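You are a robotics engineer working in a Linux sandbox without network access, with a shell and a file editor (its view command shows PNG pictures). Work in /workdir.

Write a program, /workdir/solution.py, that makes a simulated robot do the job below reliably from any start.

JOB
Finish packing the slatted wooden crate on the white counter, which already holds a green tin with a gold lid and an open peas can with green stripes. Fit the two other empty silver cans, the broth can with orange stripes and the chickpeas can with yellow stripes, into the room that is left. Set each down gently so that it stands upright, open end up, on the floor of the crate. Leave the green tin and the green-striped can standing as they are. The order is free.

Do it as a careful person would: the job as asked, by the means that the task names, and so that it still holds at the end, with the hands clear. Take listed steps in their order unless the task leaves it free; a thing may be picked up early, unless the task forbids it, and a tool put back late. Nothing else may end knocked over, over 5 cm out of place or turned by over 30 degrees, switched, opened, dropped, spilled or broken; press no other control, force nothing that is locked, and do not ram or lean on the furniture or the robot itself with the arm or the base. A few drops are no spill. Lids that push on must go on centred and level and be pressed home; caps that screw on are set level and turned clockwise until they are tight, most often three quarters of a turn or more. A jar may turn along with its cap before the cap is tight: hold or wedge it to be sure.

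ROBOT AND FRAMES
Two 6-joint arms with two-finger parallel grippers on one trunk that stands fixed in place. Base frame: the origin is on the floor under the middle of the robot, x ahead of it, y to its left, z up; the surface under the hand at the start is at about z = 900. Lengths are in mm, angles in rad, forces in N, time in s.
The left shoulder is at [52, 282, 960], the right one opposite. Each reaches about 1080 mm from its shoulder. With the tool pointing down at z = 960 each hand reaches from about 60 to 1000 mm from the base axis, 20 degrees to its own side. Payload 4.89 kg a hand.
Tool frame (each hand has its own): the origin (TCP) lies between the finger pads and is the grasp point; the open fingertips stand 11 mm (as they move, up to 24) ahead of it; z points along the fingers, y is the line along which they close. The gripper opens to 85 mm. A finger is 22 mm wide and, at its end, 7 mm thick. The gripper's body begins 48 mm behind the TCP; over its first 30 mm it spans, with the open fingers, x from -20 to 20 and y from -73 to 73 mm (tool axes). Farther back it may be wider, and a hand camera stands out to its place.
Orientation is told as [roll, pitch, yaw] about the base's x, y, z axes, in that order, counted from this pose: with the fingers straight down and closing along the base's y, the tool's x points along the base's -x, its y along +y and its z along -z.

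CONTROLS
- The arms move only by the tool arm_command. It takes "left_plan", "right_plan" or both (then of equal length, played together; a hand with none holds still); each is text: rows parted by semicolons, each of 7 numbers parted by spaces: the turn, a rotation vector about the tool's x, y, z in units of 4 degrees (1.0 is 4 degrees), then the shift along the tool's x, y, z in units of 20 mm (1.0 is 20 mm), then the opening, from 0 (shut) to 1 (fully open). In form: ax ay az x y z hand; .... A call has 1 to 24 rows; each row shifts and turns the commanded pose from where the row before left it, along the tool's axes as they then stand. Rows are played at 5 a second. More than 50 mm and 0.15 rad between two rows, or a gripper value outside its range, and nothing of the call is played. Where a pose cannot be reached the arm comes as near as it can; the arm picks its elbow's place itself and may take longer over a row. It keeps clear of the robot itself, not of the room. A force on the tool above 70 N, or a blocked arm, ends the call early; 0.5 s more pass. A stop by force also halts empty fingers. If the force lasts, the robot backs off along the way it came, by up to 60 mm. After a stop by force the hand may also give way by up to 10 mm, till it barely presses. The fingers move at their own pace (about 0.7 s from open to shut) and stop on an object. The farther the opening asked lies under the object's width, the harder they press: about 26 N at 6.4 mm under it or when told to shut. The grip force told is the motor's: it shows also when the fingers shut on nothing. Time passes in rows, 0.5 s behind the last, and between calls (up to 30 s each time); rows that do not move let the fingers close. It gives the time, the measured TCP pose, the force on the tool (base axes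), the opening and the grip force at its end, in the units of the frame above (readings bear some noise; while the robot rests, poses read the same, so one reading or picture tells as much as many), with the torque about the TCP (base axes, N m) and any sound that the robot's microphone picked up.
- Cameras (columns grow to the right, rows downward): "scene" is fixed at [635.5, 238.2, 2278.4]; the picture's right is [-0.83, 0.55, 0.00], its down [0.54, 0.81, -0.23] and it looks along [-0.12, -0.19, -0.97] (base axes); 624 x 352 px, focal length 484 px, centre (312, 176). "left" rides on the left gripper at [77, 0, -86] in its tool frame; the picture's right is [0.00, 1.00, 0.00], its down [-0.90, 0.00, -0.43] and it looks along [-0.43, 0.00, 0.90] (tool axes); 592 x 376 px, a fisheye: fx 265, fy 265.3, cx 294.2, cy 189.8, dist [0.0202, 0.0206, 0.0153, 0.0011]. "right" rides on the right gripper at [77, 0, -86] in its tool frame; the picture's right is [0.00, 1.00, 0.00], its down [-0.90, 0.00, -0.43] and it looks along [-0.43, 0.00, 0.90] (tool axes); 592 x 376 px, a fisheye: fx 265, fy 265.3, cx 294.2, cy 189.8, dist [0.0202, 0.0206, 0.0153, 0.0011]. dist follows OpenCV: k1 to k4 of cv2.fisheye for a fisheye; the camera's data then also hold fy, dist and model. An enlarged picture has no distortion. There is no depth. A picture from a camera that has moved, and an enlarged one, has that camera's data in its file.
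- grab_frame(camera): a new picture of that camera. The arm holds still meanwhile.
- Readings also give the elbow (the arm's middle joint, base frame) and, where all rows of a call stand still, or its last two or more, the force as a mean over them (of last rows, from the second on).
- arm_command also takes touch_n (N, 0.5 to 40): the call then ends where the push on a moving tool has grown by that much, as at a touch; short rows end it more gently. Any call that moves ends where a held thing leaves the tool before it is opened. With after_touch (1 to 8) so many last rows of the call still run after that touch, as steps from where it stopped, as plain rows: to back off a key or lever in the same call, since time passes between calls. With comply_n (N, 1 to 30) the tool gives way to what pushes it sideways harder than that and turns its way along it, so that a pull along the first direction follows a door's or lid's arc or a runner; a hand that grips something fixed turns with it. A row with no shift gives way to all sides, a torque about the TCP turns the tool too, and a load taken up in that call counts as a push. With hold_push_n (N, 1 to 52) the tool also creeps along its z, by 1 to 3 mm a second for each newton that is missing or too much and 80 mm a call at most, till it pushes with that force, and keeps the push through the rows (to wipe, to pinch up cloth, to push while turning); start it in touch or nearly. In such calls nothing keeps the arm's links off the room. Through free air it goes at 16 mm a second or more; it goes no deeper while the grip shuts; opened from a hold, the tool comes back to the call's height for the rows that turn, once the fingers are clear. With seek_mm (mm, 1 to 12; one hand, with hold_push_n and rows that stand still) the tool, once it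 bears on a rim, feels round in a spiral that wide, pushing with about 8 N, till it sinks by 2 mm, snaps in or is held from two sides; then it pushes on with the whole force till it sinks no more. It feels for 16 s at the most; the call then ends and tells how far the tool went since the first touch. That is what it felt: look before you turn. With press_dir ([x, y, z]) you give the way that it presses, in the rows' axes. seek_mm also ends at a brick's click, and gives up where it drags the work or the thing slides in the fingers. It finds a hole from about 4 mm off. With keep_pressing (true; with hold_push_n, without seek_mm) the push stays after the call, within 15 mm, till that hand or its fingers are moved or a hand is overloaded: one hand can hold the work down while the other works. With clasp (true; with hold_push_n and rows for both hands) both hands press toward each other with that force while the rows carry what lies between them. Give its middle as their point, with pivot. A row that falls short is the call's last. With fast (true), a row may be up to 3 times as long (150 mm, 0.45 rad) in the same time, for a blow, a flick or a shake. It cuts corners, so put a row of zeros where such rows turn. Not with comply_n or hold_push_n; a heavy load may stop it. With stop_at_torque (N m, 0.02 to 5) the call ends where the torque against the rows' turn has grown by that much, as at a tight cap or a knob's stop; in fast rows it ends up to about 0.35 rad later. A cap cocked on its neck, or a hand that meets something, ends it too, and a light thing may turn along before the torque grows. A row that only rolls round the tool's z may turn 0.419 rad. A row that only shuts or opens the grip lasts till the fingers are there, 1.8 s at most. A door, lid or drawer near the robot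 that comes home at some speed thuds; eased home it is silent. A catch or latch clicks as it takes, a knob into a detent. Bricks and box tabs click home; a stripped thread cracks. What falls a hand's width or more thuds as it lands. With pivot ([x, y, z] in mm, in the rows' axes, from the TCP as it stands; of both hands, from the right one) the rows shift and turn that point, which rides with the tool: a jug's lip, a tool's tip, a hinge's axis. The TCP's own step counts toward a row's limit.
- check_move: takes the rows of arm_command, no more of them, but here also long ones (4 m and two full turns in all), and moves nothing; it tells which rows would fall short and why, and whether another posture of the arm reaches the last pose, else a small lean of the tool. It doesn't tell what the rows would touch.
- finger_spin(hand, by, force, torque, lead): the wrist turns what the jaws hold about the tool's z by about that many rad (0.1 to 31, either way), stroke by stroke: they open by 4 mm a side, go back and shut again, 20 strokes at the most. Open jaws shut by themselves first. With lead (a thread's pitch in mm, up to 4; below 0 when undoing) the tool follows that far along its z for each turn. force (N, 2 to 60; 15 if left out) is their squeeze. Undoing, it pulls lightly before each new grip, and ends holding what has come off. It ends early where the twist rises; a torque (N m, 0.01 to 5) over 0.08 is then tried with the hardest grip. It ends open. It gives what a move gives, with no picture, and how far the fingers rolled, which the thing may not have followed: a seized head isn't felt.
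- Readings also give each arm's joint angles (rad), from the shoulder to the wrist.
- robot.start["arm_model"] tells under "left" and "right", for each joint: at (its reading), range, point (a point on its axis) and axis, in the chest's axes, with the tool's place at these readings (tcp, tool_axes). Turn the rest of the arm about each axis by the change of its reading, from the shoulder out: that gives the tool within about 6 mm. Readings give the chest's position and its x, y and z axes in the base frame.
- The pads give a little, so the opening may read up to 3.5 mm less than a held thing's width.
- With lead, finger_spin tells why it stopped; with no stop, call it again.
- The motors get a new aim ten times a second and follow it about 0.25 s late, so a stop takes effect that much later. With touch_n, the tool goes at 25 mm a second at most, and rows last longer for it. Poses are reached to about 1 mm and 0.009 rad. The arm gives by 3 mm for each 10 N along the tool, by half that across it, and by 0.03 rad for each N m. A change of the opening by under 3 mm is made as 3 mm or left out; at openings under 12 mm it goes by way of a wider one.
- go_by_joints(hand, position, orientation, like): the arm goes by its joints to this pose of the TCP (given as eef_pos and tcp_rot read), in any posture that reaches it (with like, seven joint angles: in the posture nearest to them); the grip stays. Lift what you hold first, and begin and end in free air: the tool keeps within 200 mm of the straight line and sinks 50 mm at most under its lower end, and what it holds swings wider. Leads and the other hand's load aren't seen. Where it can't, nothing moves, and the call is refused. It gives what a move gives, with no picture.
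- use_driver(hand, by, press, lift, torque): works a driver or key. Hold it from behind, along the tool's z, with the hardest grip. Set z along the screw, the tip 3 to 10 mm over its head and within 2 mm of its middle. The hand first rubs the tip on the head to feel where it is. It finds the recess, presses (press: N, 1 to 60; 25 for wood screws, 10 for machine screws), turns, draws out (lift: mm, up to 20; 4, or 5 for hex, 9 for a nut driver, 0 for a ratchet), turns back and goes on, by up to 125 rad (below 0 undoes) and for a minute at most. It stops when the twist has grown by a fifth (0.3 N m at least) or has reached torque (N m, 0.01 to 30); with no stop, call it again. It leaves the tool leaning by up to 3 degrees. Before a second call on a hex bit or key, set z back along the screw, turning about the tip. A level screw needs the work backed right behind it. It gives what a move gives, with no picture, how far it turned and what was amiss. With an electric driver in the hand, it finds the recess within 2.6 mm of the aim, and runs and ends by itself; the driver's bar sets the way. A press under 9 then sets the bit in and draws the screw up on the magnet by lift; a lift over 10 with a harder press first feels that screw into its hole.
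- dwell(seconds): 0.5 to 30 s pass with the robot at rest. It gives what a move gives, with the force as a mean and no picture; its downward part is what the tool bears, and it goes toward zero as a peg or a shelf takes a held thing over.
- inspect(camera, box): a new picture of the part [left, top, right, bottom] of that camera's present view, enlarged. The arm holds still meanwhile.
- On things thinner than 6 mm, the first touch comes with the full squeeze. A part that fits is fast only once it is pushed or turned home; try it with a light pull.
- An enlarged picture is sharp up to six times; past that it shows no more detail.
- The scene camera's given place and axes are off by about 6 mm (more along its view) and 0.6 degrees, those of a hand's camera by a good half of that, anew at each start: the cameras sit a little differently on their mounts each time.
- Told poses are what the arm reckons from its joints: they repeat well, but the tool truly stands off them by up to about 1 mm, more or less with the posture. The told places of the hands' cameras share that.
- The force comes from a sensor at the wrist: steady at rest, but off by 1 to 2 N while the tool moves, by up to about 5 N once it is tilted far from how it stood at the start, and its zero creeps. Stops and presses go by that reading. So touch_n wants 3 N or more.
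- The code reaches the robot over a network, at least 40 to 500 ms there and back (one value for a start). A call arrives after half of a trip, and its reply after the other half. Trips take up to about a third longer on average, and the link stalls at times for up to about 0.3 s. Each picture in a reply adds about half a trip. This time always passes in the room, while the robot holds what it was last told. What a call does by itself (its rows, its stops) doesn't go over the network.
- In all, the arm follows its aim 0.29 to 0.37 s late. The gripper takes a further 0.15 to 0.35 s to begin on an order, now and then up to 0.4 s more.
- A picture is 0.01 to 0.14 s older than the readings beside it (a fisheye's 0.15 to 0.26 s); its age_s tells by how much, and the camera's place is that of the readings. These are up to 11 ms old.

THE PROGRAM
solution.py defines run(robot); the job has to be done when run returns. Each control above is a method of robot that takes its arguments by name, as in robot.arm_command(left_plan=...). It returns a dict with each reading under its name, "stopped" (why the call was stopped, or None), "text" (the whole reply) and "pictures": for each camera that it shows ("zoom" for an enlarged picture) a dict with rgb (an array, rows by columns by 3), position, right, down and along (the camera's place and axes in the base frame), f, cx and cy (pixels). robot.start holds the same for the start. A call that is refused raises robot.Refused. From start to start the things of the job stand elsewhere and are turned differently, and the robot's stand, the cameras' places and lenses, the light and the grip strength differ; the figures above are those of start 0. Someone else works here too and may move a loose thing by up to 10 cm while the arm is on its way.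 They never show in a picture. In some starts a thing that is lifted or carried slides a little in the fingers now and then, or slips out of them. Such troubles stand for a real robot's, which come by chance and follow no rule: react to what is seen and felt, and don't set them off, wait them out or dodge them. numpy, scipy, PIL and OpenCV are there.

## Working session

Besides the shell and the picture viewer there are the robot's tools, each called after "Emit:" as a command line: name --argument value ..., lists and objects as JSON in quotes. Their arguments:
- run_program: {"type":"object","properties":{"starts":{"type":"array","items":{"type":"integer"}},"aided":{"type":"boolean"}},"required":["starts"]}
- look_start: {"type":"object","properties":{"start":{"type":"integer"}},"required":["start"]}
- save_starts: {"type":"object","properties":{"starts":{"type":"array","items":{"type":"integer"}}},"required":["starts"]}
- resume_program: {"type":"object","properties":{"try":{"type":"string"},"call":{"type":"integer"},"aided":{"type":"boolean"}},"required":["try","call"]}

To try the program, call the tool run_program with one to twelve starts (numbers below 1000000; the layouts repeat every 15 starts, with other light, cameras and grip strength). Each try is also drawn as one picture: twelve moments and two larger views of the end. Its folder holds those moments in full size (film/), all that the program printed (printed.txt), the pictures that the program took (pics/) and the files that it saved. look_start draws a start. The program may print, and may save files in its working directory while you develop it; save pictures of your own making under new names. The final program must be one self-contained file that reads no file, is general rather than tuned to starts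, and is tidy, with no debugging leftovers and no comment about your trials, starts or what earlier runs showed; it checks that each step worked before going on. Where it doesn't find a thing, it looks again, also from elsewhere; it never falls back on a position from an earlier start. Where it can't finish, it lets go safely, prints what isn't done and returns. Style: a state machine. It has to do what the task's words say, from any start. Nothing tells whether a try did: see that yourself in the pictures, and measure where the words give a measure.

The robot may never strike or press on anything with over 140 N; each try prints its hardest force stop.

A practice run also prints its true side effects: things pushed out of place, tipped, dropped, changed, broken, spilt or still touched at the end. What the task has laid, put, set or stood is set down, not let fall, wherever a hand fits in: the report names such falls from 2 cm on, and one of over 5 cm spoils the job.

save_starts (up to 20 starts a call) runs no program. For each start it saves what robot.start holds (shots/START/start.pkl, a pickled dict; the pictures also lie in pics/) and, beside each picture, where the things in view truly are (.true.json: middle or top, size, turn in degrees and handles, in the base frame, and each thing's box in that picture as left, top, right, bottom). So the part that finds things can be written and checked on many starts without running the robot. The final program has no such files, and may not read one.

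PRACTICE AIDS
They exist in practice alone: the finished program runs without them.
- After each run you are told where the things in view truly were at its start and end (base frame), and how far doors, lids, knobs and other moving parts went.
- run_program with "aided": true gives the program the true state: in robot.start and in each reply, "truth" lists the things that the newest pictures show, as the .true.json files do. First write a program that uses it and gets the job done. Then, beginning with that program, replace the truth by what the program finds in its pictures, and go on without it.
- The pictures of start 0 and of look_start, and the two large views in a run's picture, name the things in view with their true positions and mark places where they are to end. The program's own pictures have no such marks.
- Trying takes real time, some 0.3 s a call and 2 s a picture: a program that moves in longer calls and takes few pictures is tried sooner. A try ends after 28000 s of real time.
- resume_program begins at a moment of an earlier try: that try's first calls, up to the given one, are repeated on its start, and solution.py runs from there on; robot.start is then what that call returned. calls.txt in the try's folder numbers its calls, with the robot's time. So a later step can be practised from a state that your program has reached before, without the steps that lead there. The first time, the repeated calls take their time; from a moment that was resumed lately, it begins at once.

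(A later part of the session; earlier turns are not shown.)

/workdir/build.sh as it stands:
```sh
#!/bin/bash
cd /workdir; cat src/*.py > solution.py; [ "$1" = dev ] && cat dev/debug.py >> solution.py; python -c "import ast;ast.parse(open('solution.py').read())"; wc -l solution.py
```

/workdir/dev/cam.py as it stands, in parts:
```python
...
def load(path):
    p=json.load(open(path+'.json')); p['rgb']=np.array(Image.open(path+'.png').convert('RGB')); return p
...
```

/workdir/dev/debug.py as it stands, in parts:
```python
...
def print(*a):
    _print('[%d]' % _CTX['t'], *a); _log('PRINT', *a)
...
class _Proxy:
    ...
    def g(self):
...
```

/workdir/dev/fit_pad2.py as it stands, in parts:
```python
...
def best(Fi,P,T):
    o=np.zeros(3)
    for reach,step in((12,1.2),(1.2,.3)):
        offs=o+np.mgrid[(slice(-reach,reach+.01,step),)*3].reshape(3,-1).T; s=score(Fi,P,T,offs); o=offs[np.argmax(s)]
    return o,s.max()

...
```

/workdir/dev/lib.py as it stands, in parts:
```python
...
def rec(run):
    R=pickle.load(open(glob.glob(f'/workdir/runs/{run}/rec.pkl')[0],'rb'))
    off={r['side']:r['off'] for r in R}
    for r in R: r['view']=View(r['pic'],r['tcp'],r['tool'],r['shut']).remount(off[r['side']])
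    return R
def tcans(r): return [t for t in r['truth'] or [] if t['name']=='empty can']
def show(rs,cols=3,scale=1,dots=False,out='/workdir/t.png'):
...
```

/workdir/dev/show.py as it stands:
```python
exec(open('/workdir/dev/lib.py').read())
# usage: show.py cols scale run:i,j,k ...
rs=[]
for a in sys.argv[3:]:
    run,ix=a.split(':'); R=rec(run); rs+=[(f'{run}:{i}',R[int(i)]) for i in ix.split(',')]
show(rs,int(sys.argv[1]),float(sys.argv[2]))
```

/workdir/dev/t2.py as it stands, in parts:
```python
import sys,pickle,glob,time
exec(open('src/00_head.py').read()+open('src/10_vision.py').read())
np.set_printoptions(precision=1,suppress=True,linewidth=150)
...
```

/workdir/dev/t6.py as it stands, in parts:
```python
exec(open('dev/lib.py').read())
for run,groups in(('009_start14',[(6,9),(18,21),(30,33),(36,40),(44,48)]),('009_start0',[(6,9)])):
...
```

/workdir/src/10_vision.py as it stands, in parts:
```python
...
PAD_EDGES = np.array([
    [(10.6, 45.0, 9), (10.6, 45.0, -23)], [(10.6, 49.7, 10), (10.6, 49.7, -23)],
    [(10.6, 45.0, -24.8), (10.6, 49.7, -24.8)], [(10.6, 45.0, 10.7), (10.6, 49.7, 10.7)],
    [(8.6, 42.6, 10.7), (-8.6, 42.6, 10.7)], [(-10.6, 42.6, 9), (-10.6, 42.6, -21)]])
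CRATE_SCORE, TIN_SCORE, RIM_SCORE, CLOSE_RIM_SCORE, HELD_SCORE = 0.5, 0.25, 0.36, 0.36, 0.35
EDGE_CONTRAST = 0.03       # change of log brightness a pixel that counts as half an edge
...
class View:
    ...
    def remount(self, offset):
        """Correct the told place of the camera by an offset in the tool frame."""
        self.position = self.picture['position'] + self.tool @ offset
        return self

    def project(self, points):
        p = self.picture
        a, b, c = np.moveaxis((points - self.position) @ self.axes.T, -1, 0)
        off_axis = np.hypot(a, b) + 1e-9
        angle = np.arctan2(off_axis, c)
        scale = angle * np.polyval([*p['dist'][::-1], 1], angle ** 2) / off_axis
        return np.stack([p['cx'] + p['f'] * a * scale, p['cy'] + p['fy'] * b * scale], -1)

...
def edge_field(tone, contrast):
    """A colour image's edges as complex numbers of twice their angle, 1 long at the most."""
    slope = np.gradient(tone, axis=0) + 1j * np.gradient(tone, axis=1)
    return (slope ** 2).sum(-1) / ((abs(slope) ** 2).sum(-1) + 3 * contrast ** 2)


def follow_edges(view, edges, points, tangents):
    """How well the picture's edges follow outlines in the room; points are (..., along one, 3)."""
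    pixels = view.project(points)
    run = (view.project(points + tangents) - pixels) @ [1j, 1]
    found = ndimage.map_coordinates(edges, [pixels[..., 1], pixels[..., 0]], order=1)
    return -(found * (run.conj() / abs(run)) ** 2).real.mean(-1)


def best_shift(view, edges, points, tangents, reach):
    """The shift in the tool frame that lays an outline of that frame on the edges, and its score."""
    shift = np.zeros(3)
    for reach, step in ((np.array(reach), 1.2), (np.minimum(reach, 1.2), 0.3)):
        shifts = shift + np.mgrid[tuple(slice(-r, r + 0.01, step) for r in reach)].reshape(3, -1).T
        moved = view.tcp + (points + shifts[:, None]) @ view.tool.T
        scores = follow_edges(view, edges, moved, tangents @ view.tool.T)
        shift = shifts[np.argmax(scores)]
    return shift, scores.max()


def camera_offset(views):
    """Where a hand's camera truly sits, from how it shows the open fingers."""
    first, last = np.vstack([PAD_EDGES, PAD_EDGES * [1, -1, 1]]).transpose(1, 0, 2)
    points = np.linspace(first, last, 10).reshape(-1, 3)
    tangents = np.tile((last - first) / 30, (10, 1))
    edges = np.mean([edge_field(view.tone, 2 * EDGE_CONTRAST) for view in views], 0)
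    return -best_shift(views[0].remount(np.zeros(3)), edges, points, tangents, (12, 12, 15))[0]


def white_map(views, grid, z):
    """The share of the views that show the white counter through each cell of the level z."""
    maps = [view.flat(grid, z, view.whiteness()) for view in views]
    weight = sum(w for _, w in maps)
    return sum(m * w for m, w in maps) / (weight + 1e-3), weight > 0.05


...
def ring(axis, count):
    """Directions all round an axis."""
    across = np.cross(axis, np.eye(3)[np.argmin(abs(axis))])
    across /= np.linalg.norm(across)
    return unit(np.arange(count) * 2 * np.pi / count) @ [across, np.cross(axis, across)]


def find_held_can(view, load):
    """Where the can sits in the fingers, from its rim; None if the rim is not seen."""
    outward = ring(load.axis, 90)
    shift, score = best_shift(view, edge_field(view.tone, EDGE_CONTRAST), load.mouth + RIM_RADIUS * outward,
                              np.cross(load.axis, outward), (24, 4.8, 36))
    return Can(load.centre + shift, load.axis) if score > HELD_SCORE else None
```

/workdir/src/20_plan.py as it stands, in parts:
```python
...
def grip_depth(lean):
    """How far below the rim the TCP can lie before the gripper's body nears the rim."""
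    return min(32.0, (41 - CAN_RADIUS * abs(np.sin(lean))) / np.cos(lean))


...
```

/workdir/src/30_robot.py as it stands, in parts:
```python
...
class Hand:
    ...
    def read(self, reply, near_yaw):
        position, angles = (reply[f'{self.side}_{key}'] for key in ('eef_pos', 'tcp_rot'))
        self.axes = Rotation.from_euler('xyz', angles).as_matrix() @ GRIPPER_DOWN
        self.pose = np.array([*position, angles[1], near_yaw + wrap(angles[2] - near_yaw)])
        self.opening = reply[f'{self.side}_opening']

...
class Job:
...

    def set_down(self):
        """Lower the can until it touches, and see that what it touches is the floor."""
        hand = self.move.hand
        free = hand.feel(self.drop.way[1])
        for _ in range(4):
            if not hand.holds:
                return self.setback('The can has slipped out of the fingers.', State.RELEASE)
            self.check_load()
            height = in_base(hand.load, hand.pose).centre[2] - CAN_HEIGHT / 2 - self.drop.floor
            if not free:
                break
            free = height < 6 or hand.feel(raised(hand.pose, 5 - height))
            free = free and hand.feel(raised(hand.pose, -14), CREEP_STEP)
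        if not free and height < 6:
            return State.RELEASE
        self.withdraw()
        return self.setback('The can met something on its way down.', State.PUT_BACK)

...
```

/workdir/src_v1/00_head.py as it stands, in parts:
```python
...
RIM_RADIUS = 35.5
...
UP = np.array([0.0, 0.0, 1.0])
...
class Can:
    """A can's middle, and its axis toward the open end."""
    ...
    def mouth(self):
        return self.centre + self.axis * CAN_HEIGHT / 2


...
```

Emit:
run_program --starts '[45,46,47,48,49,50,51,52]' --aided true

```text
start 45: the program ran to its end; ended at 197 s after 94 calls; force stops 0; side effects: none; picture: runs/010_start45/film.png
truly, at the start (base frame, mm): empty can middle [668.0, -305.0, 955.0], turned -47.0 degrees; crate top [660.0, 41.0, 912.0], turned -90.0 degrees; empty can middle [546.0, 343.0, 955.0], turned 47.0 degrees; empty can middle [610.0, 161.0, 967.0], turned -90.0 degrees; tea tin middle [705.0, 156.0, 969.0], turned -90.0 degrees; tin lid middle [705.0, 156.0, 1024.0], turned -90.0 degrees; slatted crate middle [660.0, 41.0, 970.0], turned -90.0 degrees; tea drawer middle [673.0, 315.0, 754.0], slid to 0.0 (shut 0.0, open 400.0)
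truly, at the end (base frame, mm): empty can middle [660.0, -65.0, 967.0], turned -47.0 degrees; crate top [660.0, 41.0, 912.0], turned -90.0 degrees; empty can middle [661.0, 46.0, 967.0], turned 47.0 degrees; empty can middle [610.0, 161.0, 967.0], turned -90.0 degrees; tea tin middle [705.0, 156.0, 969.0], turned -90.0 degrees
truly, parts that move: tea drawer slides from 0 (shut) to 400 (open) mm: 0 at the start, 0 to 0 on the way, 0 at the end; grinder switch turns from -28 (shut) to 28 (open) degrees: -28 at the start, -28 to -28 on the way, -28 at the end; cutlery top drawer slides from 0 (shut) to 400 (open) mm: 0 at the start, 0 to 0 on the way, 0 at the end
[196] Both cans stand in the crate.

start 46: the program ran to its end; ended at 199 s after 95 calls; force stops 0; side effects: none; picture: runs/010_start46/film.png
truly, at the start (base frame, mm): empty can middle [615.0, -365.0, 955.0], turned -103.0 degrees; crate top [660.0, 11.0, 912.0], turned -90.0 degrees; empty can middle [771.0, 262.0, 955.0], turned -144.0 degrees; empty can middle [610.0, 131.0, 967.0], turned -90.0 degrees; tea tin middle [705.0, 126.0, 969.0], turned -90.0 degrees; tin lid middle [705.0, 126.0, 1024.0], turned -90.0 degrees; slatted crate middle [660.0, 11.0, 970.0], turned -90.0 degrees; cutlery top drawer middle [674.0, -235.0, 754.0], slid to 0.0 (shut 0.0, open 400.0); tea drawer middle [673.0, 265.0, 754.0], slid to 0.0 (shut 0.0, open 400.0)
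truly, at the end (base frame, mm): empty can middle [659.0, 19.0, 967.0], turned -106.0 degrees; crate top [660.0, 11.0, 912.0], turned -90.0 degrees; empty can middle [673.0, -91.0, 967.0], turned -144.0 degrees; empty can middle [610.0, 131.0, 967.0], turned -90.0 degrees; tea tin middle [705.0, 126.0, 969.0], turned -90.0 degrees
truly, parts that move: cutlery top drawer slides from 0 (shut) to 400 (open) mm: 0 at the start, 0 to 0 on the way, 0 at the end; tea drawer slides from 0 (shut) to 400 (open) mm: 0 at the start, 0 to 0 on the way, 0 at the end; grinder switch turns from -28 (shut) to 28 (open) degrees: -28 at the start, -28 to -28 on the way, -28 at the end
[198] Both cans stand in the crate.

start 47: the program ran to its end; ended at 201 s after 93 calls; force stops 0; side effects: none; picture: runs/010_start47/film.png
truly, at the start (base frame, mm): empty can middle [634.0, -310.0, 955.0], turned -40.0 degrees; crate top [596.0, -50.0, 912.0], turned -90.0 degrees; empty can middle [638.0, 298.0, 955.0], turned 105.0 degrees; empty can middle [546.0, 70.0, 967.0], turned -90.0 degrees; tea tin middle [641.0, 65.0, 969.0], turned -90.0 degrees; tin lid middle [641.0, 65.0, 1024.0], turned -90.0 degrees; slatted crate middle [596.0, -50.0, 970.0], turned -90.0 degrees; tea drawer middle [673.0, 265.0, 754.0], slid to 0.0 (shut 0.0, open 400.0)
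truly, at the end (base frame, mm): empty can middle [594.0, -44.0, 967.0], turned -40.0 degrees; crate top [596.0, -50.0, 912.0], turned -90.0 degrees; empty can middle [598.0, -139.0, 967.0], turned 104.0 degrees; empty can middle [546.0, 70.0, 967.0], turned -90.0 degrees; tea tin middle [641.0, 65.0, 969.0], turned -90.0 degrees
truly, parts that move: tea drawer slides from 0 (shut) to 400 (open) mm: 0 at the start, 0 to 0 on the way, 0 at the end; cutlery top drawer slides from 0 (shut) to 400 (open) mm: 0 at the start, 0 to 0 on the way, 0 at the end; grinder switch turns from -28 (shut) to 28 (open) degrees: -28 at the start, -28 to -28 on the way, -28 at the end
[201] Both cans stand in the crate.

start 48: the program ran to its end; ended at 212 s after 103 calls; force stops 0; side effects: none; picture: runs/010_start48/film.png
truly, at the start (base frame, mm): empty can middle [596.0, -136.0, 955.0], turned -158.0 degrees; crate top [710.0, 154.0, 912.0], turned -90.0 degrees; empty can middle [894.0, 357.0, 955.0], turned 19.0 degrees; empty can middle [660.0, 274.0, 967.0], turned -90.0 degrees; tea tin middle [755.0, 269.0, 969.0], turned -90.0 degrees; tin lid middle [755.0, 269.0, 1024.0], turned -90.0 degrees; dosing cup middle [850.0, 545.0, 939.0], turned -90.0 degrees; slatted crate middle [710.0, 154.0, 970.0], turned -90.0 degrees; coffee grinder middle [880.0, 545.0, 988.0], turned -90.0 degrees; grinder switch middle [920.0, 484.0, 954.0], turned to -28.0 degrees (shut -28.0, open 28.0); tea drawer middle [723.0, 315.0, 754.0], slid to 0.0 (shut 0.0, open 400.0)
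truly, at the end (base frame, mm): empty can middle [707.0, 155.0, 967.0], turned -156.0 degrees; crate top [710.0, 154.0, 912.0], turned -90.0 degrees; empty can middle [709.0, 51.0, 967.0], turned -121.0 degrees; empty can middle [660.0, 274.0, 967.0], turned -90.0 degrees; tea tin middle [755.0, 269.0, 969.0], turned -90.0 degrees
truly, parts that move: grinder switch turns from -28 (shut) to 28 (open) degrees: -28 at the start, -28 to -28 on the way, -28 at the end; tea drawer slides from 0 (shut) to 400 (open) mm: 0 at the start, 0 to 0 on the way, 0 at the end; cutlery top drawer slides from 0 (shut) to 400 (open) mm: 0 at the start, 0 to 0 on the way, 0 at the end; coffee maker lid turns from 0 (shut) to 95 (open) degrees: -0 at the start, -0 to -0 on the way, -0 at the end
[212] Both cans stand in the crate.

start 49: the program ran to its end; ended at 213 s after 100 calls; force stops 0; side effects: none; picture: runs/010_start49/film.png
truly, at the start (base frame, mm): empty can middle [635.0, -170.0, 955.0], turned -57.0 degrees; crate top [859.0, 50.0, 912.0], turned -90.0 degrees; empty can middle [609.0, 289.0, 955.0], turned 170.0 degrees; empty can middle [809.0, 170.0, 967.0], turned -90.0 degrees; tea tin middle [904.0, 165.0, 969.0], turned -90.0 degrees; cutlery top drawer middle [674.0, -135.0, 754.0], slid to 0.0 (shut 0.0, open 400.0); slatted crate middle [859.0, 50.0, 970.0], turned -90.0 degrees
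truly, at the end (base frame, mm): empty can middle [844.0, 46.0, 967.0], turned -53.0 degrees; empty can middle [900.0, -26.0, 967.0], turned 141.0 degrees; empty can middle [809.0, 170.0, 967.0], turned -90.0 degrees; tea tin middle [904.0, 165.0, 969.0], turned -90.0 degrees
truly, parts that move: cutlery top drawer slides from 0 (shut) to 400 (open) mm: 0 at the start, 0 to 0 on the way, 0 at the end; left cafe curtain slides from 0 (shut) to 300 (open) mm: 0 at the start, 0 to 0 on the way, 0 at the end; grinder switch turns from -28 (shut) to 28 (open) degrees: -28 at the start, -28 to -28 on the way, -28 at the end; tea drawer slides from 0 (shut) to 400 (open) mm: 0 at the start, 0 to 0 on the way, 0 at the end
[213] Both cans stand in the crate.

start 50: the program ran to its end; ended at 200 s after 97 calls; force stops 0; side effects: none; picture: runs/010_start50/film.png
truly, at the start (base frame, mm): empty can middle [760.0, -275.0, 955.0], turned -2.0 degrees; crate top [660.0, 73.0, 912.0], turned -90.0 degrees; empty can middle [723.0, 315.0, 955.0], turned 160.0 degrees; empty can middle [610.0, 193.0, 967.0], turned -90.0 degrees; tea tin middle [705.0, 188.0, 969.0], turned -90.0 degrees; tin lid middle [705.0, 188.0, 1024.0], turned -90.0 degrees; slatted crate middle [660.0, 73.0, 970.0], turned -90.0 degrees; dosing cup middle [800.0, 495.0, 939.0], turned -90.0 degrees; grinder switch middle [870.0, 434.0, 954.0], turned to -28.0 degrees (shut -28.0, open 28.0); coffee grinder middle [830.0, 495.0, 988.0], turned -90.0 degrees; tea drawer middle [673.0, 265.0, 754.0], slid to 0.0 (shut 0.0, open 400.0)
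truly, at the end (base frame, mm): empty can middle [676.0, 75.0, 967.0], turned 7.0 degrees; crate top [660.0, 73.0, 912.0], turned -90.0 degrees; empty can middle [664.0, -33.0, 967.0], turned 162.0 degrees; empty can middle [610.0, 193.0, 967.0], turned -90.0 degrees; tea tin middle [705.0, 188.0, 969.0], turned -90.0 degrees
truly, parts that move: grinder switch turns from -28 (shut) to 28 (open) degrees: -28 at the start, -28 to -28 on the way, -28 at the end; tea drawer slides from 0 (shut) to 400 (open) mm: 0 at the start, 0 to 0 on the way, 0 at the end; cutlery top drawer slides from 0 (shut) to 400 (open) mm: 0 at the start, 0 to 0 on the way, 0 at the end; left sink window crank turns from 0 (shut) to 1440 (open) degrees: 0 at the start, 0 to 0 on the way, 0 at the end; left cafe curtain slides from 0 (shut) to 300 (open) mm: 0 at the start, 0 to 0 on the way, 0 at the end
[199] Both cans stand in the crate.

start 51: the program ran to its end; ended at 182 s after 97 calls; force stops 0; side effects: none; picture: runs/010_start51/film.png
truly, at the start (base frame, mm): empty can middle [812.0, -132.0, 955.0], turned 118.0 degrees; crate top [710.0, 119.0, 912.0], turned -90.0 degrees; empty can middle [620.0, 377.0, 955.0], turned 46.0 degrees; empty can middle [660.0, 239.0, 967.0], turned -90.0 degrees; tea tin middle [755.0, 234.0, 969.0], turned -90.0 degrees; tin lid middle [755.0, 234.0, 1024.0], turned -90.0 degrees; slatted crate middle [710.0, 119.0, 970.0], turned -90.0 degrees
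truly, at the end (base frame, mm): empty can middle [708.0, 123.0, 967.0], turned 126.0 degrees; empty can middle [709.0, 15.0, 967.0], turned 47.0 degrees; empty can middle [660.0, 239.0, 967.0], turned -90.0 degrees; tea tin middle [755.0, 234.0, 969.0], turned -90.0 degrees
truly, parts that move: grinder switch turns from -28 (shut) to 28 (open) degrees: -28 at the start, -28 to -28 on the way, -28 at the end; tea drawer slides from 0 (shut) to 400 (open) mm: 0 at the start, 0 to 0 on the way, 0 at the end; coffee maker switch turns from -28 (shut) to 28 (open) degrees: -28 at the start, -28 to -28 on the way, -28 at the end; cutlery top drawer slides from 0 (shut) to 400 (open) mm: 0 at the start, 0 to 0 on the way, 0 at the end
[182] Both cans stand in the crate.

start 52: the program ran to its end; ended at 192 s after 93 calls; force stops 0; side effects: none; picture: runs/010_start52/film.png
truly, at the start (base frame, mm): empty can middle [631.0, -444.0, 955.0], turned -46.0 degrees; crate top [710.0, -195.0, 912.0], turned -90.0 degrees; empty can middle [697.0, 127.0, 955.0], turned -10.0 degrees; empty can middle [660.0, -75.0, 967.0], turned -90.0 degrees; tea tin middle [755.0, -80.0, 969.0], turned -90.0 degrees; slatted crate middle [710.0, -195.0, 970.0], turned -90.0 degrees; tin lid middle [755.0, -80.0, 1024.0], turned -90.0 degrees
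truly, at the end (base frame, mm): empty can middle [708.0, -190.0, 967.0], turned -46.0 degrees; crate top [710.0, -195.0, 912.0], turned -90.0 degrees; empty can middle [709.0, -301.0, 967.0], turned -11.0 degrees; empty can middle [660.0, -75.0, 967.0], turned -90.0 degrees; tea tin middle [755.0, -80.0, 969.0], turned -90.0 degrees
truly, parts that move: cutlery top drawer slides from 0 (shut) to 400 (open) mm: 0 at the start, 0 to 0 on the way, 0 at the end; left cafe curtain slides from 0 (shut) to 300 (open) mm: 0 at the start, 0 to 0 on the way, 0 at the end; tea drawer slides from 0 (shut) to 400 (open) mm: 0 at the start, 0 to 0 on the way, 0 at the end
[191] Both cans stand in the crate.
```

```bash
cd /workdir; cp -r src src_v1
cat > dev/sumlog.py <<'E'
import sys,re,glob
for f in sorted(glob.glob(f'/workdir/runs/{sys.argv[1]}*/log.txt')):
    L=open(f).read().splitlines(); out=[]
    for l in L:
        if l.startswith('  move'): m=re.match(r'  move (\w+) \[(.*?)\] gap (\S+)',l); g=m[2].split(); out.append(f'{m[1][0]} p{g[3]} y{g[4]} gap{m[3]}')
        elif l.startswith('  load') and 'centre' in l: out.append('load'+re.sub(r'\s+','',re.search(r'\[(.*?)\]',l)[1]))
        elif l.startswith('PRINT') and 'Both' not in l: out.append('!!'+l[6:])
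        elif 'stopped' in l and 'TEXT' not in l and '14 rows' not in l: out.append('STOP '+l[2:140])
        elif 'stopped' in l and 'TEXT' not in l: out.append('touch'+re.search(r'f \[.*, (.*?)\]',l)[1])
    print(f.split('/')[3],' | '.join(out))
E
python dev/sumlog.py 010; grep -h TEXT runs/010*/log.txt | grep -i -c 'sound\|heard'
```

```text
010_start45 l p0. y1.05 gap25 | load-0.6,0.3,24.8 | touch0.3 | load0.,0.3,24.2 | r p0. y-1.31 gap25 | load0.6,1.2,25.4 | touch0.8 | load0.9,1.2,25.7
010_start46 r p0. y1.05 gap25 | load-1.2,-0.,24.5 | touch0.9 | load-16.5,4.5,46.7 | l p0.4 y2.09 gap24 | load-10.18,-0.,25.87 | touch0.1 | load-9.58,-0.3,25.27
010_start47 r p0. y1.05 gap25 | load-0.6,0.,24.5 | touch0.5 | load-0.9,0.6,24.5 | l p0. y-1.31 gap21 | load0.3,0.3,24.8 | touch0.8 | load-0.,0.6,25.7
010_start48 l p0. y1.05 gap25 | load-4.8,0.3,32.3 | touch0.6 | load-5.1,0.,32.9 | l p0.4 y-2.36 gap19 | load-9.28,0.3,26.17 | touch0.7 | load-9.58,0.9,25.87
010_start49 l p0.6 y-2.62 gap12 | load-15.2,-0.3,26.19 | touch1.0 | load-15.2,-0.6,25.59 | r p0.5 y2.88 gap13 | load-14.26,0.6,26.21 | touch0.7 | load-15.76,0.3,25.31
010_start50 r p0.25 y-2.36 gap25 | load-5.69,-0.9,24.38 | touch0.4 | load-5.69,-0.6,24.68 | l p0.25 y1.57 gap21 | load-9.29,0.9,27.38 | touch0.4 | load-7.49,-0.3,25.88
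010_start51 l p0. y-1.31 gap25 | load-0.6,-0.3,25.1 | touch0.6 | load-0.6,-0.,24.8 | r p0.25 y-2.09 gap21 | load-8.09,-0.3,24.68 | touch2.7 | load-8.39,0.,24.98
010_start52 r p0. y1.31 gap25 | load-0.6,0.,23.6 | touch0.6 | load0.6,0.,23.6 | r p0.25 y-1.57 gap24 | load-5.39,1.2,22.88 | touch0.2 | load-5.39,0.9,22.28
0
```

View /workdir/runs/010_start49/film.png

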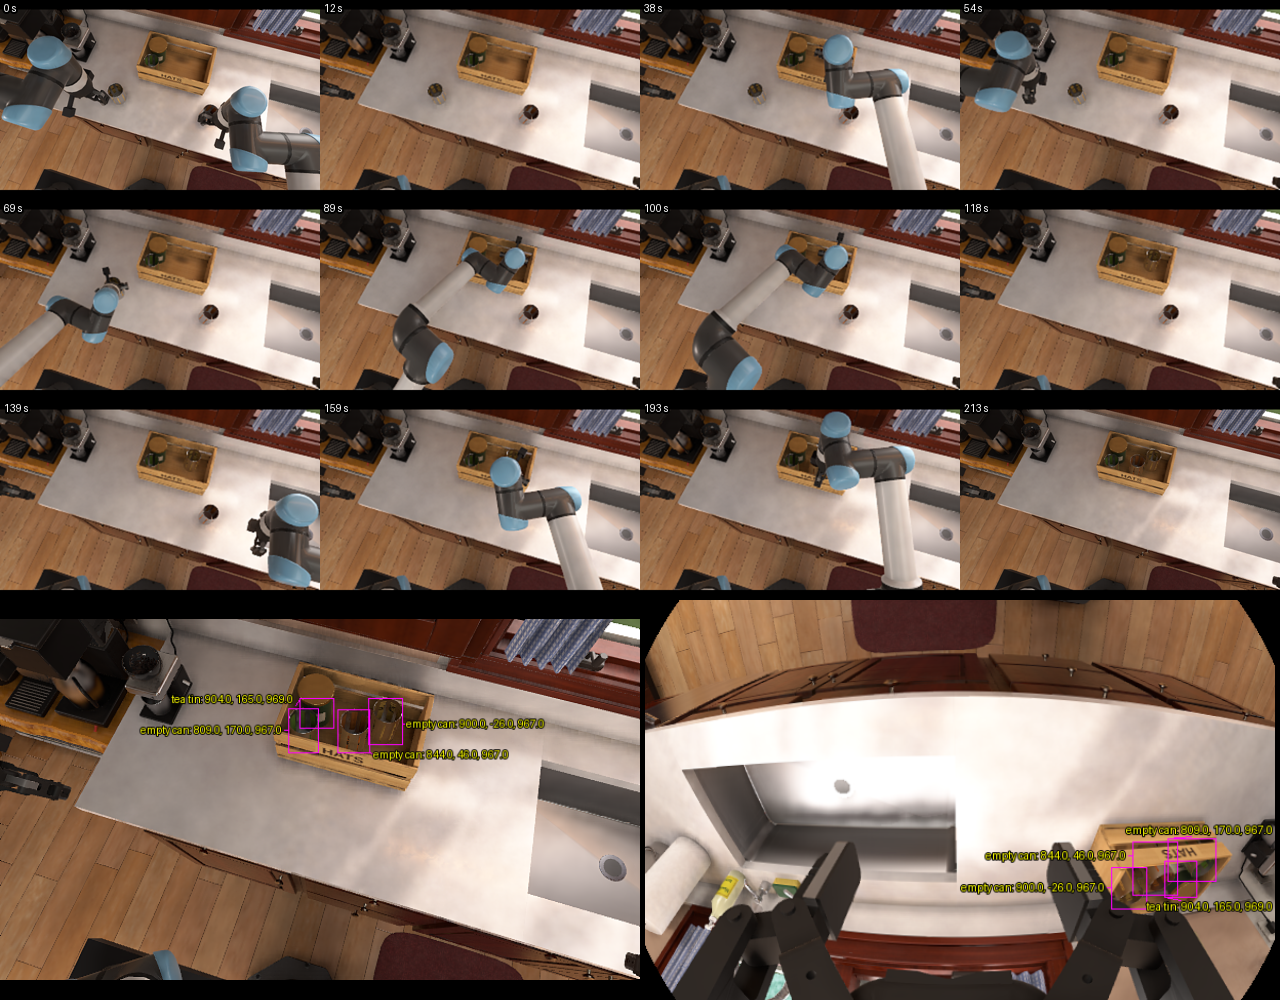

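```bash
cd /workdir; grep -n 'SET_DOWN' -A9 runs/010_start46/log.txt | head -12 | cut -c1-200
cat > dev/th.py <<'E'
exec(open('dev/lib.py').read())
bad=[]
for run in sorted(glob.glob(f'runs/{sys.argv[1]}*/rec.pkl')):
    run=run.split('/')[1]; out=[]
    for i,r in enumerate(rec(run)):
        if r['state'] not in('grasp','carry','set_down') or not tcans(r): continue
        v=r['view']; c=np.array(min((t['centre'] for t in tcans(r)),key=lambda c:np.linalg.norm(c-v.tcp))); tl=(c-v.tcp)@v.tool
        ax=UP@v.tool; pitch=np.arctan2(ax[0],-ax[2]); load=Can(-ax*(55-grip_depth(pitch)),ax); o=ring(ax,90)
        sh,s=best_shift(v,edge_field(v.tone,EDGE_CONTRAST),load.mouth+RIM_RADIUS*o,np.cross(ax,o),(24,4.8,36))
        e=np.linalg.norm(load.centre+sh-tl); out.append('%.2f/%.0f'%(s,e))
        if e>5 or s<.45: bad.append((f'{run}:{i}',r))
    print(run,*out)
if bad: show(bad[:9])
E
python dev/th.py 010
```

```text
54:SET_DOWN
55-  #38 t 79.4 right 14 rows 4.0 [659.2, 16.1, 1082.0] [-0.002, 0.002, 1.047] op 74.0 f [-0.2, 0.1, -0.2]  
56-  #39 t 83.0 right 14 rows 4.0 [658.8, 16.9, 1013.7] [-0.002, 0.0, 1.047] op 74.0 f [-0.4, 0.3, -0.2]  
57-  look 16 right [([659.0, 19.0, 990.0], 0), ([771.0, 262.0, 955.0], 0), ([610.0, 131.0, 967.0], 0)] cam in tool [ 76.43  -0.2  -85.6 ]
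58-  #41 t 86.0 right 4 rows 4.0 [658.6, 17.1, 996.5] [0.007, 0.003, 1.048] op 74.0 f [-0.3, -0.1, 0.2]  
59-  #42 t 88.8 right 14 rows 4.0 [658.3, 16.9, 990.6] [-0.002, 0.0, 1.047] op 74.0 f [-0.3, 0.1, 0.9] stopped in row 10 (right hand): the force on the tool changed by as much as was asked; the comman
60-     TEXT t: 88.8 left_eef_pos: [419.5, 469.0, 1299.9] left_tcp_rot: [-0.002, -0.202, 0.006] left_force: [-1.2, -0.3, -0.4] left_wrist_torque: [0.03, -0.19, 0.0] left_opening: 85.2 left_grasp_force
61-  look 17 right [([659.0, 19.0, 967.0], 0), ([771.0, 262.0, 955.0], 0), ([610.0, 131.0, 967.0], 0)] cam in tool [ 76.84  -0.09 -85.7 ]
62-  load Can(centre=array([-16.5,   4.5,  46.7]), axis=array([ 0.,  0., -1.])) [660.5  17.5] 25.0
63-  cpu 2.3
--
109:SET_DOWN
010_start45 0.65/1 0.59/2 0.58/2 0.58/2 0.58/1 0.66/3 0.63/3 0.68/2 0.65/3 0.64/3
010_start46 0.66/2 0.53/2 0.57/1 0.55/1 0.54/1 0.70/1 0.70/2 0.69/1 0.66/3 0.66/1
010_start47 0.68/2 0.62/1 0.65/1 0.62/1 0.63/2 0.65/2 0.61/1 0.63/1 0.60/1 0.59/2
010_start48 0.67/2 0.62/2 0.73/5 0.73/7 0.72/6 0.79/4 0.69/1 0.70/1 0.70/2 0.66/3 0.66/3
010_start49 0.76/1 0.76/1 0.77/1 0.75/3 0.73/3 0.78/1 0.78/2 0.75/2 0.71/1 0.73/1
010_start50 0.65/2 0.63/2 0.62/1 0.61/1 0.60/1 0.67/2 0.59/16 0.61/2 0.62/2 0.58/2 0.62/1
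010_start51 0.63/1 0.64/1 0.66/2 0.60/2 0.61/1 0.63/2 0.59/2 0.61/3 0.58/3 0.57/3
010_start52 0.68/1 0.60/1 0.62/1 0.62/2 0.60/1 0.64/2 0.57/2 0.57/3 0.56/2 0.56/2
```

View /workdir/t.png

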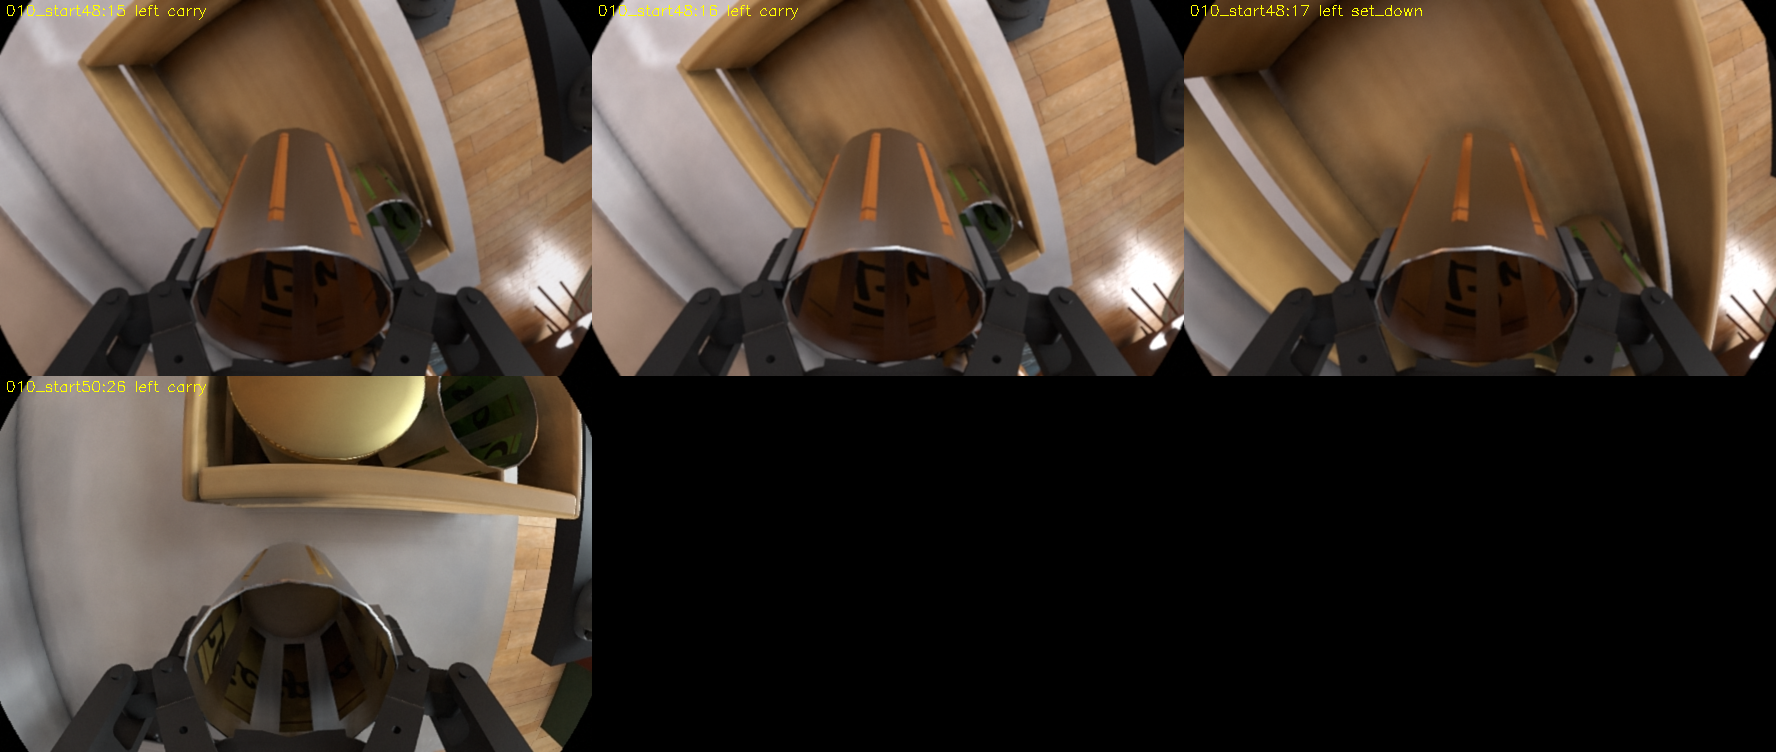

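```bash
cd /workdir; grep -n 'look 1[3-8]' runs/010_start48/log.txt | cut -c1-150; grep -n 'look 2[5-9]' -B1 runs/010_start50/log.txt | cut -c1-170; python dev/show.py 2 1.3 010_start46:16,17
```

```text
43:  look 13 left [([596.0, -136.0, 955.0], 0), ([894.0, 357.0, 955.0], 0), ([660.0, 274.0, 967.0], 0)] cam in tool [ 77.28  -0.03 -85.07]
48:  look 14 left [([596.0, -136.0, 1013.0], 0), ([894.0, 357.0, 955.0], 0), ([660.0, 274.0, 967.0], 0)] cam in tool [ 77.06  -0.32 -84.9 ]
51:  look 15 left [([709.0, 159.0, 1124.0], 4), ([894.0, 357.0, 955.0], 0), ([660.0, 274.0, 967.0], 0)] cam in tool [ 77.21   0.02 -85.  ]
53:  look 16 left [([707.0, 155.0, 1129.0], 4), ([894.0, 357.0, 955.0], 0), ([660.0, 274.0, 967.0], 0)] cam in tool [ 77.2    0.13 -85.09]
59:  look 17 left [([707.0, 156.0, 992.0], 4), ([894.0, 357.0, 955.0], 0), ([660.0, 274.0, 967.0], 0)] cam in tool [ 77.35  -0.09 -85.22]
63:  look 18 left [([708.0, 157.0, 969.0], 4), ([894.0, 357.0, 955.0], 0), ([660.0, 274.0, 967.0], 0)] cam in tool [ 77.23  -0.01 -85.28]
95-  #64 t 134.4 left 13 rows 4.0 [722.9, 314.6, 978.5] [0.005, 0.25, 1.566] op 85.2 f [0.3, 1.3, -0.1]  
96:  look 25 left [([676.0, 75.0, 967.0], 0), ([723.0, 315.0, 955.0], 0), ([610.0, 193.0, 967.0], 0)] cam in tool [ 76.95   0.27 -85.11]
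--
100-CARRY
101:  look 26 left [([676.0, 75.0, 967.0], 0), ([723.0, 315.0, 1017.0], 1), ([610.0, 193.0, 967.0], 0)] cam in tool [ 76.63   0.51 -85.1 ]
--
105-  #72 t 152.0 left 15 rows  [664.6, -34.4, 1166.0] [-0.005, 0.244, 1.573] op 70.4 f [0.8, 1.7, -1.2]  
106:  look 27 left [([676.0, 75.0, 967.0], 0), ([665.0, -33.0, 1139.0], 1), ([610.0, 193.0, 967.0], 0)] cam in tool [ 76.48   0.39 -84.94]
107-  #74 t 154.6 left 1 rows  [663.1, -33.1, 1155.0] [0.001, 0.255, 1.565] op 70.4 f [1.3, 0.8, 0.1]  
108:  look 28 left [([676.0, 75.0, 967.0], 0), ([663.0, -32.0, 1128.0], 2), ([610.0, 193.0, 967.0], 0)] cam in tool [ 76.67   0.08 -84.8 ]
--
113-  #77 t 163.1 left 14 rows 4.0 [663.3, -33.4, 1016.8] [-0.004, 0.244, 1.564] op 70.4 f [-0.2, 2.3, 0.1]  
114:  look 29 left [([676.0, 75.0, 967.0], 0), ([664.0, -32.0, 990.0], 1), ([610.0, 193.0, 967.0], 0)] cam in tool [ 76.83   0.29 -84.65]
```

View /workdir/t.png

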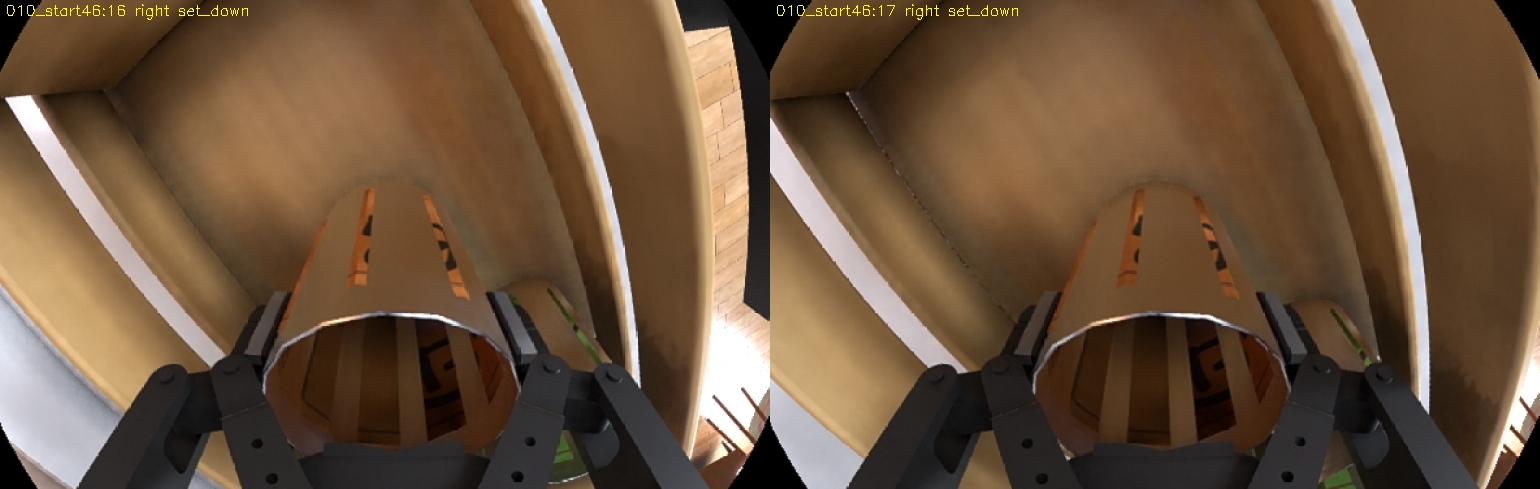

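```bash
cd /workdir; cat > dev/th2.py <<'E'
exec(open('dev/lib.py').read())
S=[]
for run in sorted(sum((glob.glob(f'runs/{a}*/rec.pkl') for a in sys.argv[1:]),[])):
    run=run.split('/')[1]
    for i,r in enumerate(rec(run)):
        if r['state'] not in('carry','set_down') or not tcans(r): continue
        v=r['view']; t=min(tcans(r),key=lambda t:np.linalg.norm(t['centre']-v.tcp)); tl=(t['centre']-v.tcp)@v.tool
        ax=UP@v.tool; ax[1]=0; ax/=np.linalg.norm(ax); pitch=np.arctan2(ax[0],-ax[2]); S.append((f'{run[4:]}:{i}',v,Can(-ax*(55-grip_depth(pitch)),ax),tl,t['tilt']))
def fit(v,load,con,blur,pa,pz,pt,bottom,rad=35.5):
    E=edge_field(cv2.GaussianBlur(v.tone,(0,0),blur) if blur else v.tone,con); best=(-9,)
    across=np.cross([0,1,0],load.axis); a,z=np.mgrid[-10:10.1,-8:36.1].reshape(2,-1)
    for tilt in np.radians(np.arange(-16,17,2)) if pt else [0]:
        ax=np.cos(tilt)*load.axis+np.sin(tilt)*across; o=ring(ax,64)
        grip=np.outer(a,across)-np.outer(z,ax); mouth=grip+ax*(load.mouth@load.axis)
        s=follow_edges(v,E,v.tcp+(mouth[:,None]+rad*o)@v.tool.T,np.cross(ax,o)@v.tool.T)
        if bottom: s=s+bottom*follow_edges(v,E,v.tcp+(mouth[:,None]-108*ax+36*o)@v.tool.T,np.cross(ax,o)@v.tool.T)
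        m=s-pa*abs(a)-pz*abs(z)-pt*abs(np.degrees(tilt)); k=np.argmax(m)
        if m[k]>best[0]: best=(m[k],mouth[k]-55*ax,np.degrees(tilt),s[k])
    return best
for cfg in[(.03,0,0,0,0,0),(.03,0,.006,.001,0,0),(.06,0,.006,.001,0,0),(.06,1.2,.006,.001,0,0),(.06,0,.006,.001,.004,0),(.06,1.2,.006,.001,.004,0),(.04,1.2,.006,.001,.004,.7),(.04,1.2,.01,.001,.002,1)]:
    t0=time.time(); R=[fit(v,l,*cfg) for _,v,l,_,_ in S]; e=np.array([r[1]-s[3] for r,s in zip(R,S)]); n=np.linalg.norm(e,axis=1); te=np.array([abs(r[2])-s[4] for r,s in zip(R,S)])
    print(cfg,'mean',e.mean(0),'sd',e.std(0),'worst',[(S[k][0],round(n[k])) for k in np.argsort(-n)[:3]],'tilt err %.1f..%.1f'%(te.min(),te.max()),'minscore %.2f'%min(r[3] for r in R),'t %.2f'%((time.time()-t0)/len(S)))
E
python dev/th2.py 010 009_start14
```

```text
(0.03, 0, 0, 0, 0, 0) mean [0.7 0.1 1.1] sd [2.  0.5 2.5] worst [('start52:28', 17), ('start50:26', 16), ('start48:16', 6)] tilt err -4.0..0.0 minscore 0.49 t 0.07
(0.03, 0, 0.006, 0.001, 0, 0) mean [0.9 0.1 0.6] sd [1.7 0.5 0.8] worst [('start48:16', 6), ('start48:15', 6), ('start48:17', 5)] tilt err -4.0..0.0 minscore 0.49 t 0.06
(0.06, 0, 0.006, 0.001, 0, 0) mean [0.9 0.1 0.5] sd [1.6 0.5 0.8] worst [('start48:16', 6), ('start48:17', 5), ('start48:15', 5)] tilt err -4.0..0.0 minscore 0.39 t 0.05
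(0.06, 1.2, 0.006, 0.001, 0, 0) mean [0.6 0.1 0.9] sd [1.8 0.5 1.8] worst [('start50:26', 16), ('start48:15', 6), ('start48:16', 6)] tilt err -4.0..0.0 minscore 0.36 t 0.06
(0.06, 0, 0.006, 0.001, 0.004, 0) mean [0.7 0.1 0.8] sd [1.9 0.5 2.3] worst [('start46:17', 14), ('start50:26', 13), ('start50:27', 6)] tilt err -1.0..5.0 minscore 0.39 t 0.50
(0.06, 1.2, 0.006, 0.001, 0.004, 0) mean [0.8 0.1 1.1] sd [2.3 0.5 2. ] worst [('start50:26', 13), ('start45:29', 10), ('start45:26', 8)] tilt err -2.0..8.0 minscore 0.36 t 0.54
(0.04, 1.2, 0.006, 0.001, 0.004, 0.7) mean [0.6 0.1 1. ] sd [1.6 0.5 1.8] worst [('start50:26', 14), ('start50:30', 7), ('start46:16', 5)] tilt err -2.0..4.0 minscore 0.54 t 0.93
(0.04, 1.2, 0.01, 0.001, 0.002, 1) mean [0.8 0.1 0.7] sd [1.6 0.5 1.1] worst [('start50:30', 7), ('start45:17', 5), ('start46:16', 5)] tilt err -1.0..4.0 minscore 0.57 t 0.92
```

```bash
cd /workdir; python - <<'E'
s=open('src/10_vision.py').read()
a=s.index('def follow_edges'); b=s.index('def white_map')
s=s[:a]+'''def follow_edges(view, edges, points, tangents):
    """How well the picture's edges follow outlines in the room; points are (..., along one, 3)."""
    pixels = view.project(points)
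    run = (view.project(points + tangents) - pixels) @ [1j, 1]
    found = ndimage.map_coordinates(edges, [pixels[..., 1], pixels[..., 0]], order=1)
    return -(found * (run.conj() / abs(run)) ** 2).real.mean(-1)


def shifted_scores(view, edges, points, tangents, shifts):
    """How well the edges follow an outline in the tool frame, for each shift of it."""
    moved = view.tcp + (points + shifts[:, None]) @ view.tool.T
    return follow_edges(view, edges, moved, tangents @ view.tool.T)


def camera_offset(views):
    """Where a hand's camera truly sits, from how it shows the open fingers."""
    first, last = np.vstack([PAD_EDGES, PAD_EDGES * [1, -1, 1]]).transpose(1, 0, 2)
    points = np.linspace(first, last, 10).reshape(-1, 3)
    tangents = np.tile((last - first) / 30, (10, 1))
    edges = np.mean([edge_field(view.tone, 2 * EDGE_CONTRAST) for view in views], 0)
    view, offset = views[0].remount(np.zeros(3)), np.zeros(3)
    for count, step in ((12, 1.2), (4, 0.3)):
        offsets = offset + step * (np.indices([2 * count + 1] * 3).reshape(3, -1).T - count)
        offset = offsets[np.argmax(shifted_scores(view, edges, points, tangents, -offsets))]
    return offset


'''+s[b:]
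a=s.index('def find_held_can')
s=s[:a]+'''def find_held_can(view, load):
    """Where the can sits in the fingers, from its rim; None if the rim is not seen.

    A can slides along its axis far more readily than across it, and the search leans that way.
    """
    steps = np.mgrid[-12:13, -4:5:2, -8:41].reshape(3, -1).T
    shifts = steps @ [np.cross([0, 1, 0], load.axis), [0, 1, 0], -load.axis]
    outward = ring(load.axis, 64)
    scores = shifted_scores(view, edge_field(view.tone, EDGE_CONTRAST), load.mouth + RIM_RADIUS * outward,
                            np.cross(load.axis, outward), shifts)
    best = np.argmax(scores - abs(steps) @ [0.008, 0.008, 0.0015])
    return Can(load.centre + shifts[best], load.axis) if scores[best] > HELD_SCORE else None
'''
open('src/10_vision.py','w').write(s)
E
cat > dev/th.py <<'E'
exec(open('dev/lib.py').read())
bad=[]
for run in sorted(glob.glob(f'runs/{sys.argv[1]}*/rec.pkl')):
    run=run.split('/')[1]; out=[]
    for i,r in enumerate(rec(run)):
        if r['state'] not in('grasp','carry','set_down') or not tcans(r): continue
        v=r['view']; t=min(tcans(r),key=lambda t:np.linalg.norm(t['centre']-v.tcp)); tl=(t['centre']-v.tcp)@v.tool
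        ax=UP@v.tool; pitch=np.arctan2(ax[0],-ax[2]); load=Can(-ax*(55-grip_depth(pitch)),ax)
        f=find_held_can(v,load); e=99 if f is None else np.linalg.norm(f.centre-tl)
        sl=np.linalg.norm(tl-load.centre)
        out.append('%.0f'%e+(f"(s{sl:.0f},t{t['tilt']})" if sl>4 or t['tilt']>1 else ''))
        if e>6: bad.append((f'{run}:{i}',r))
    print(run,*out)
if bad: show(bad[:9])
E
python dev/th.py 010; ./build.sh dev
```

```text
010_start45 1 1 1 2 1 2 2 4 3 4
010_start46 4 2 1 2 3 1 4 1 2 1
010_start47 3 2 1 2 1 2 1 1 1 1
010_start48 2 1 5(s7,t4) 6(s7,t4) 5(s7,t4) 4(s7,t4) 1 1 1 1 2
010_start49 1 1 1 3 3 1 2 2 1 0
010_start50 2 1 2 1 2 1 2 3(s4,t1) 1(s4,t2) 1(s4,t1) 1(s4,t1)
010_start51 2 2 2 2 1 2(s4,t0) 2(s4,t1) 2(s5,t1) 3(s5,t1) 3(s5,t1)
010_start52 2 1 2 1 1 2 3 3 3 1
1160 solution.py
```

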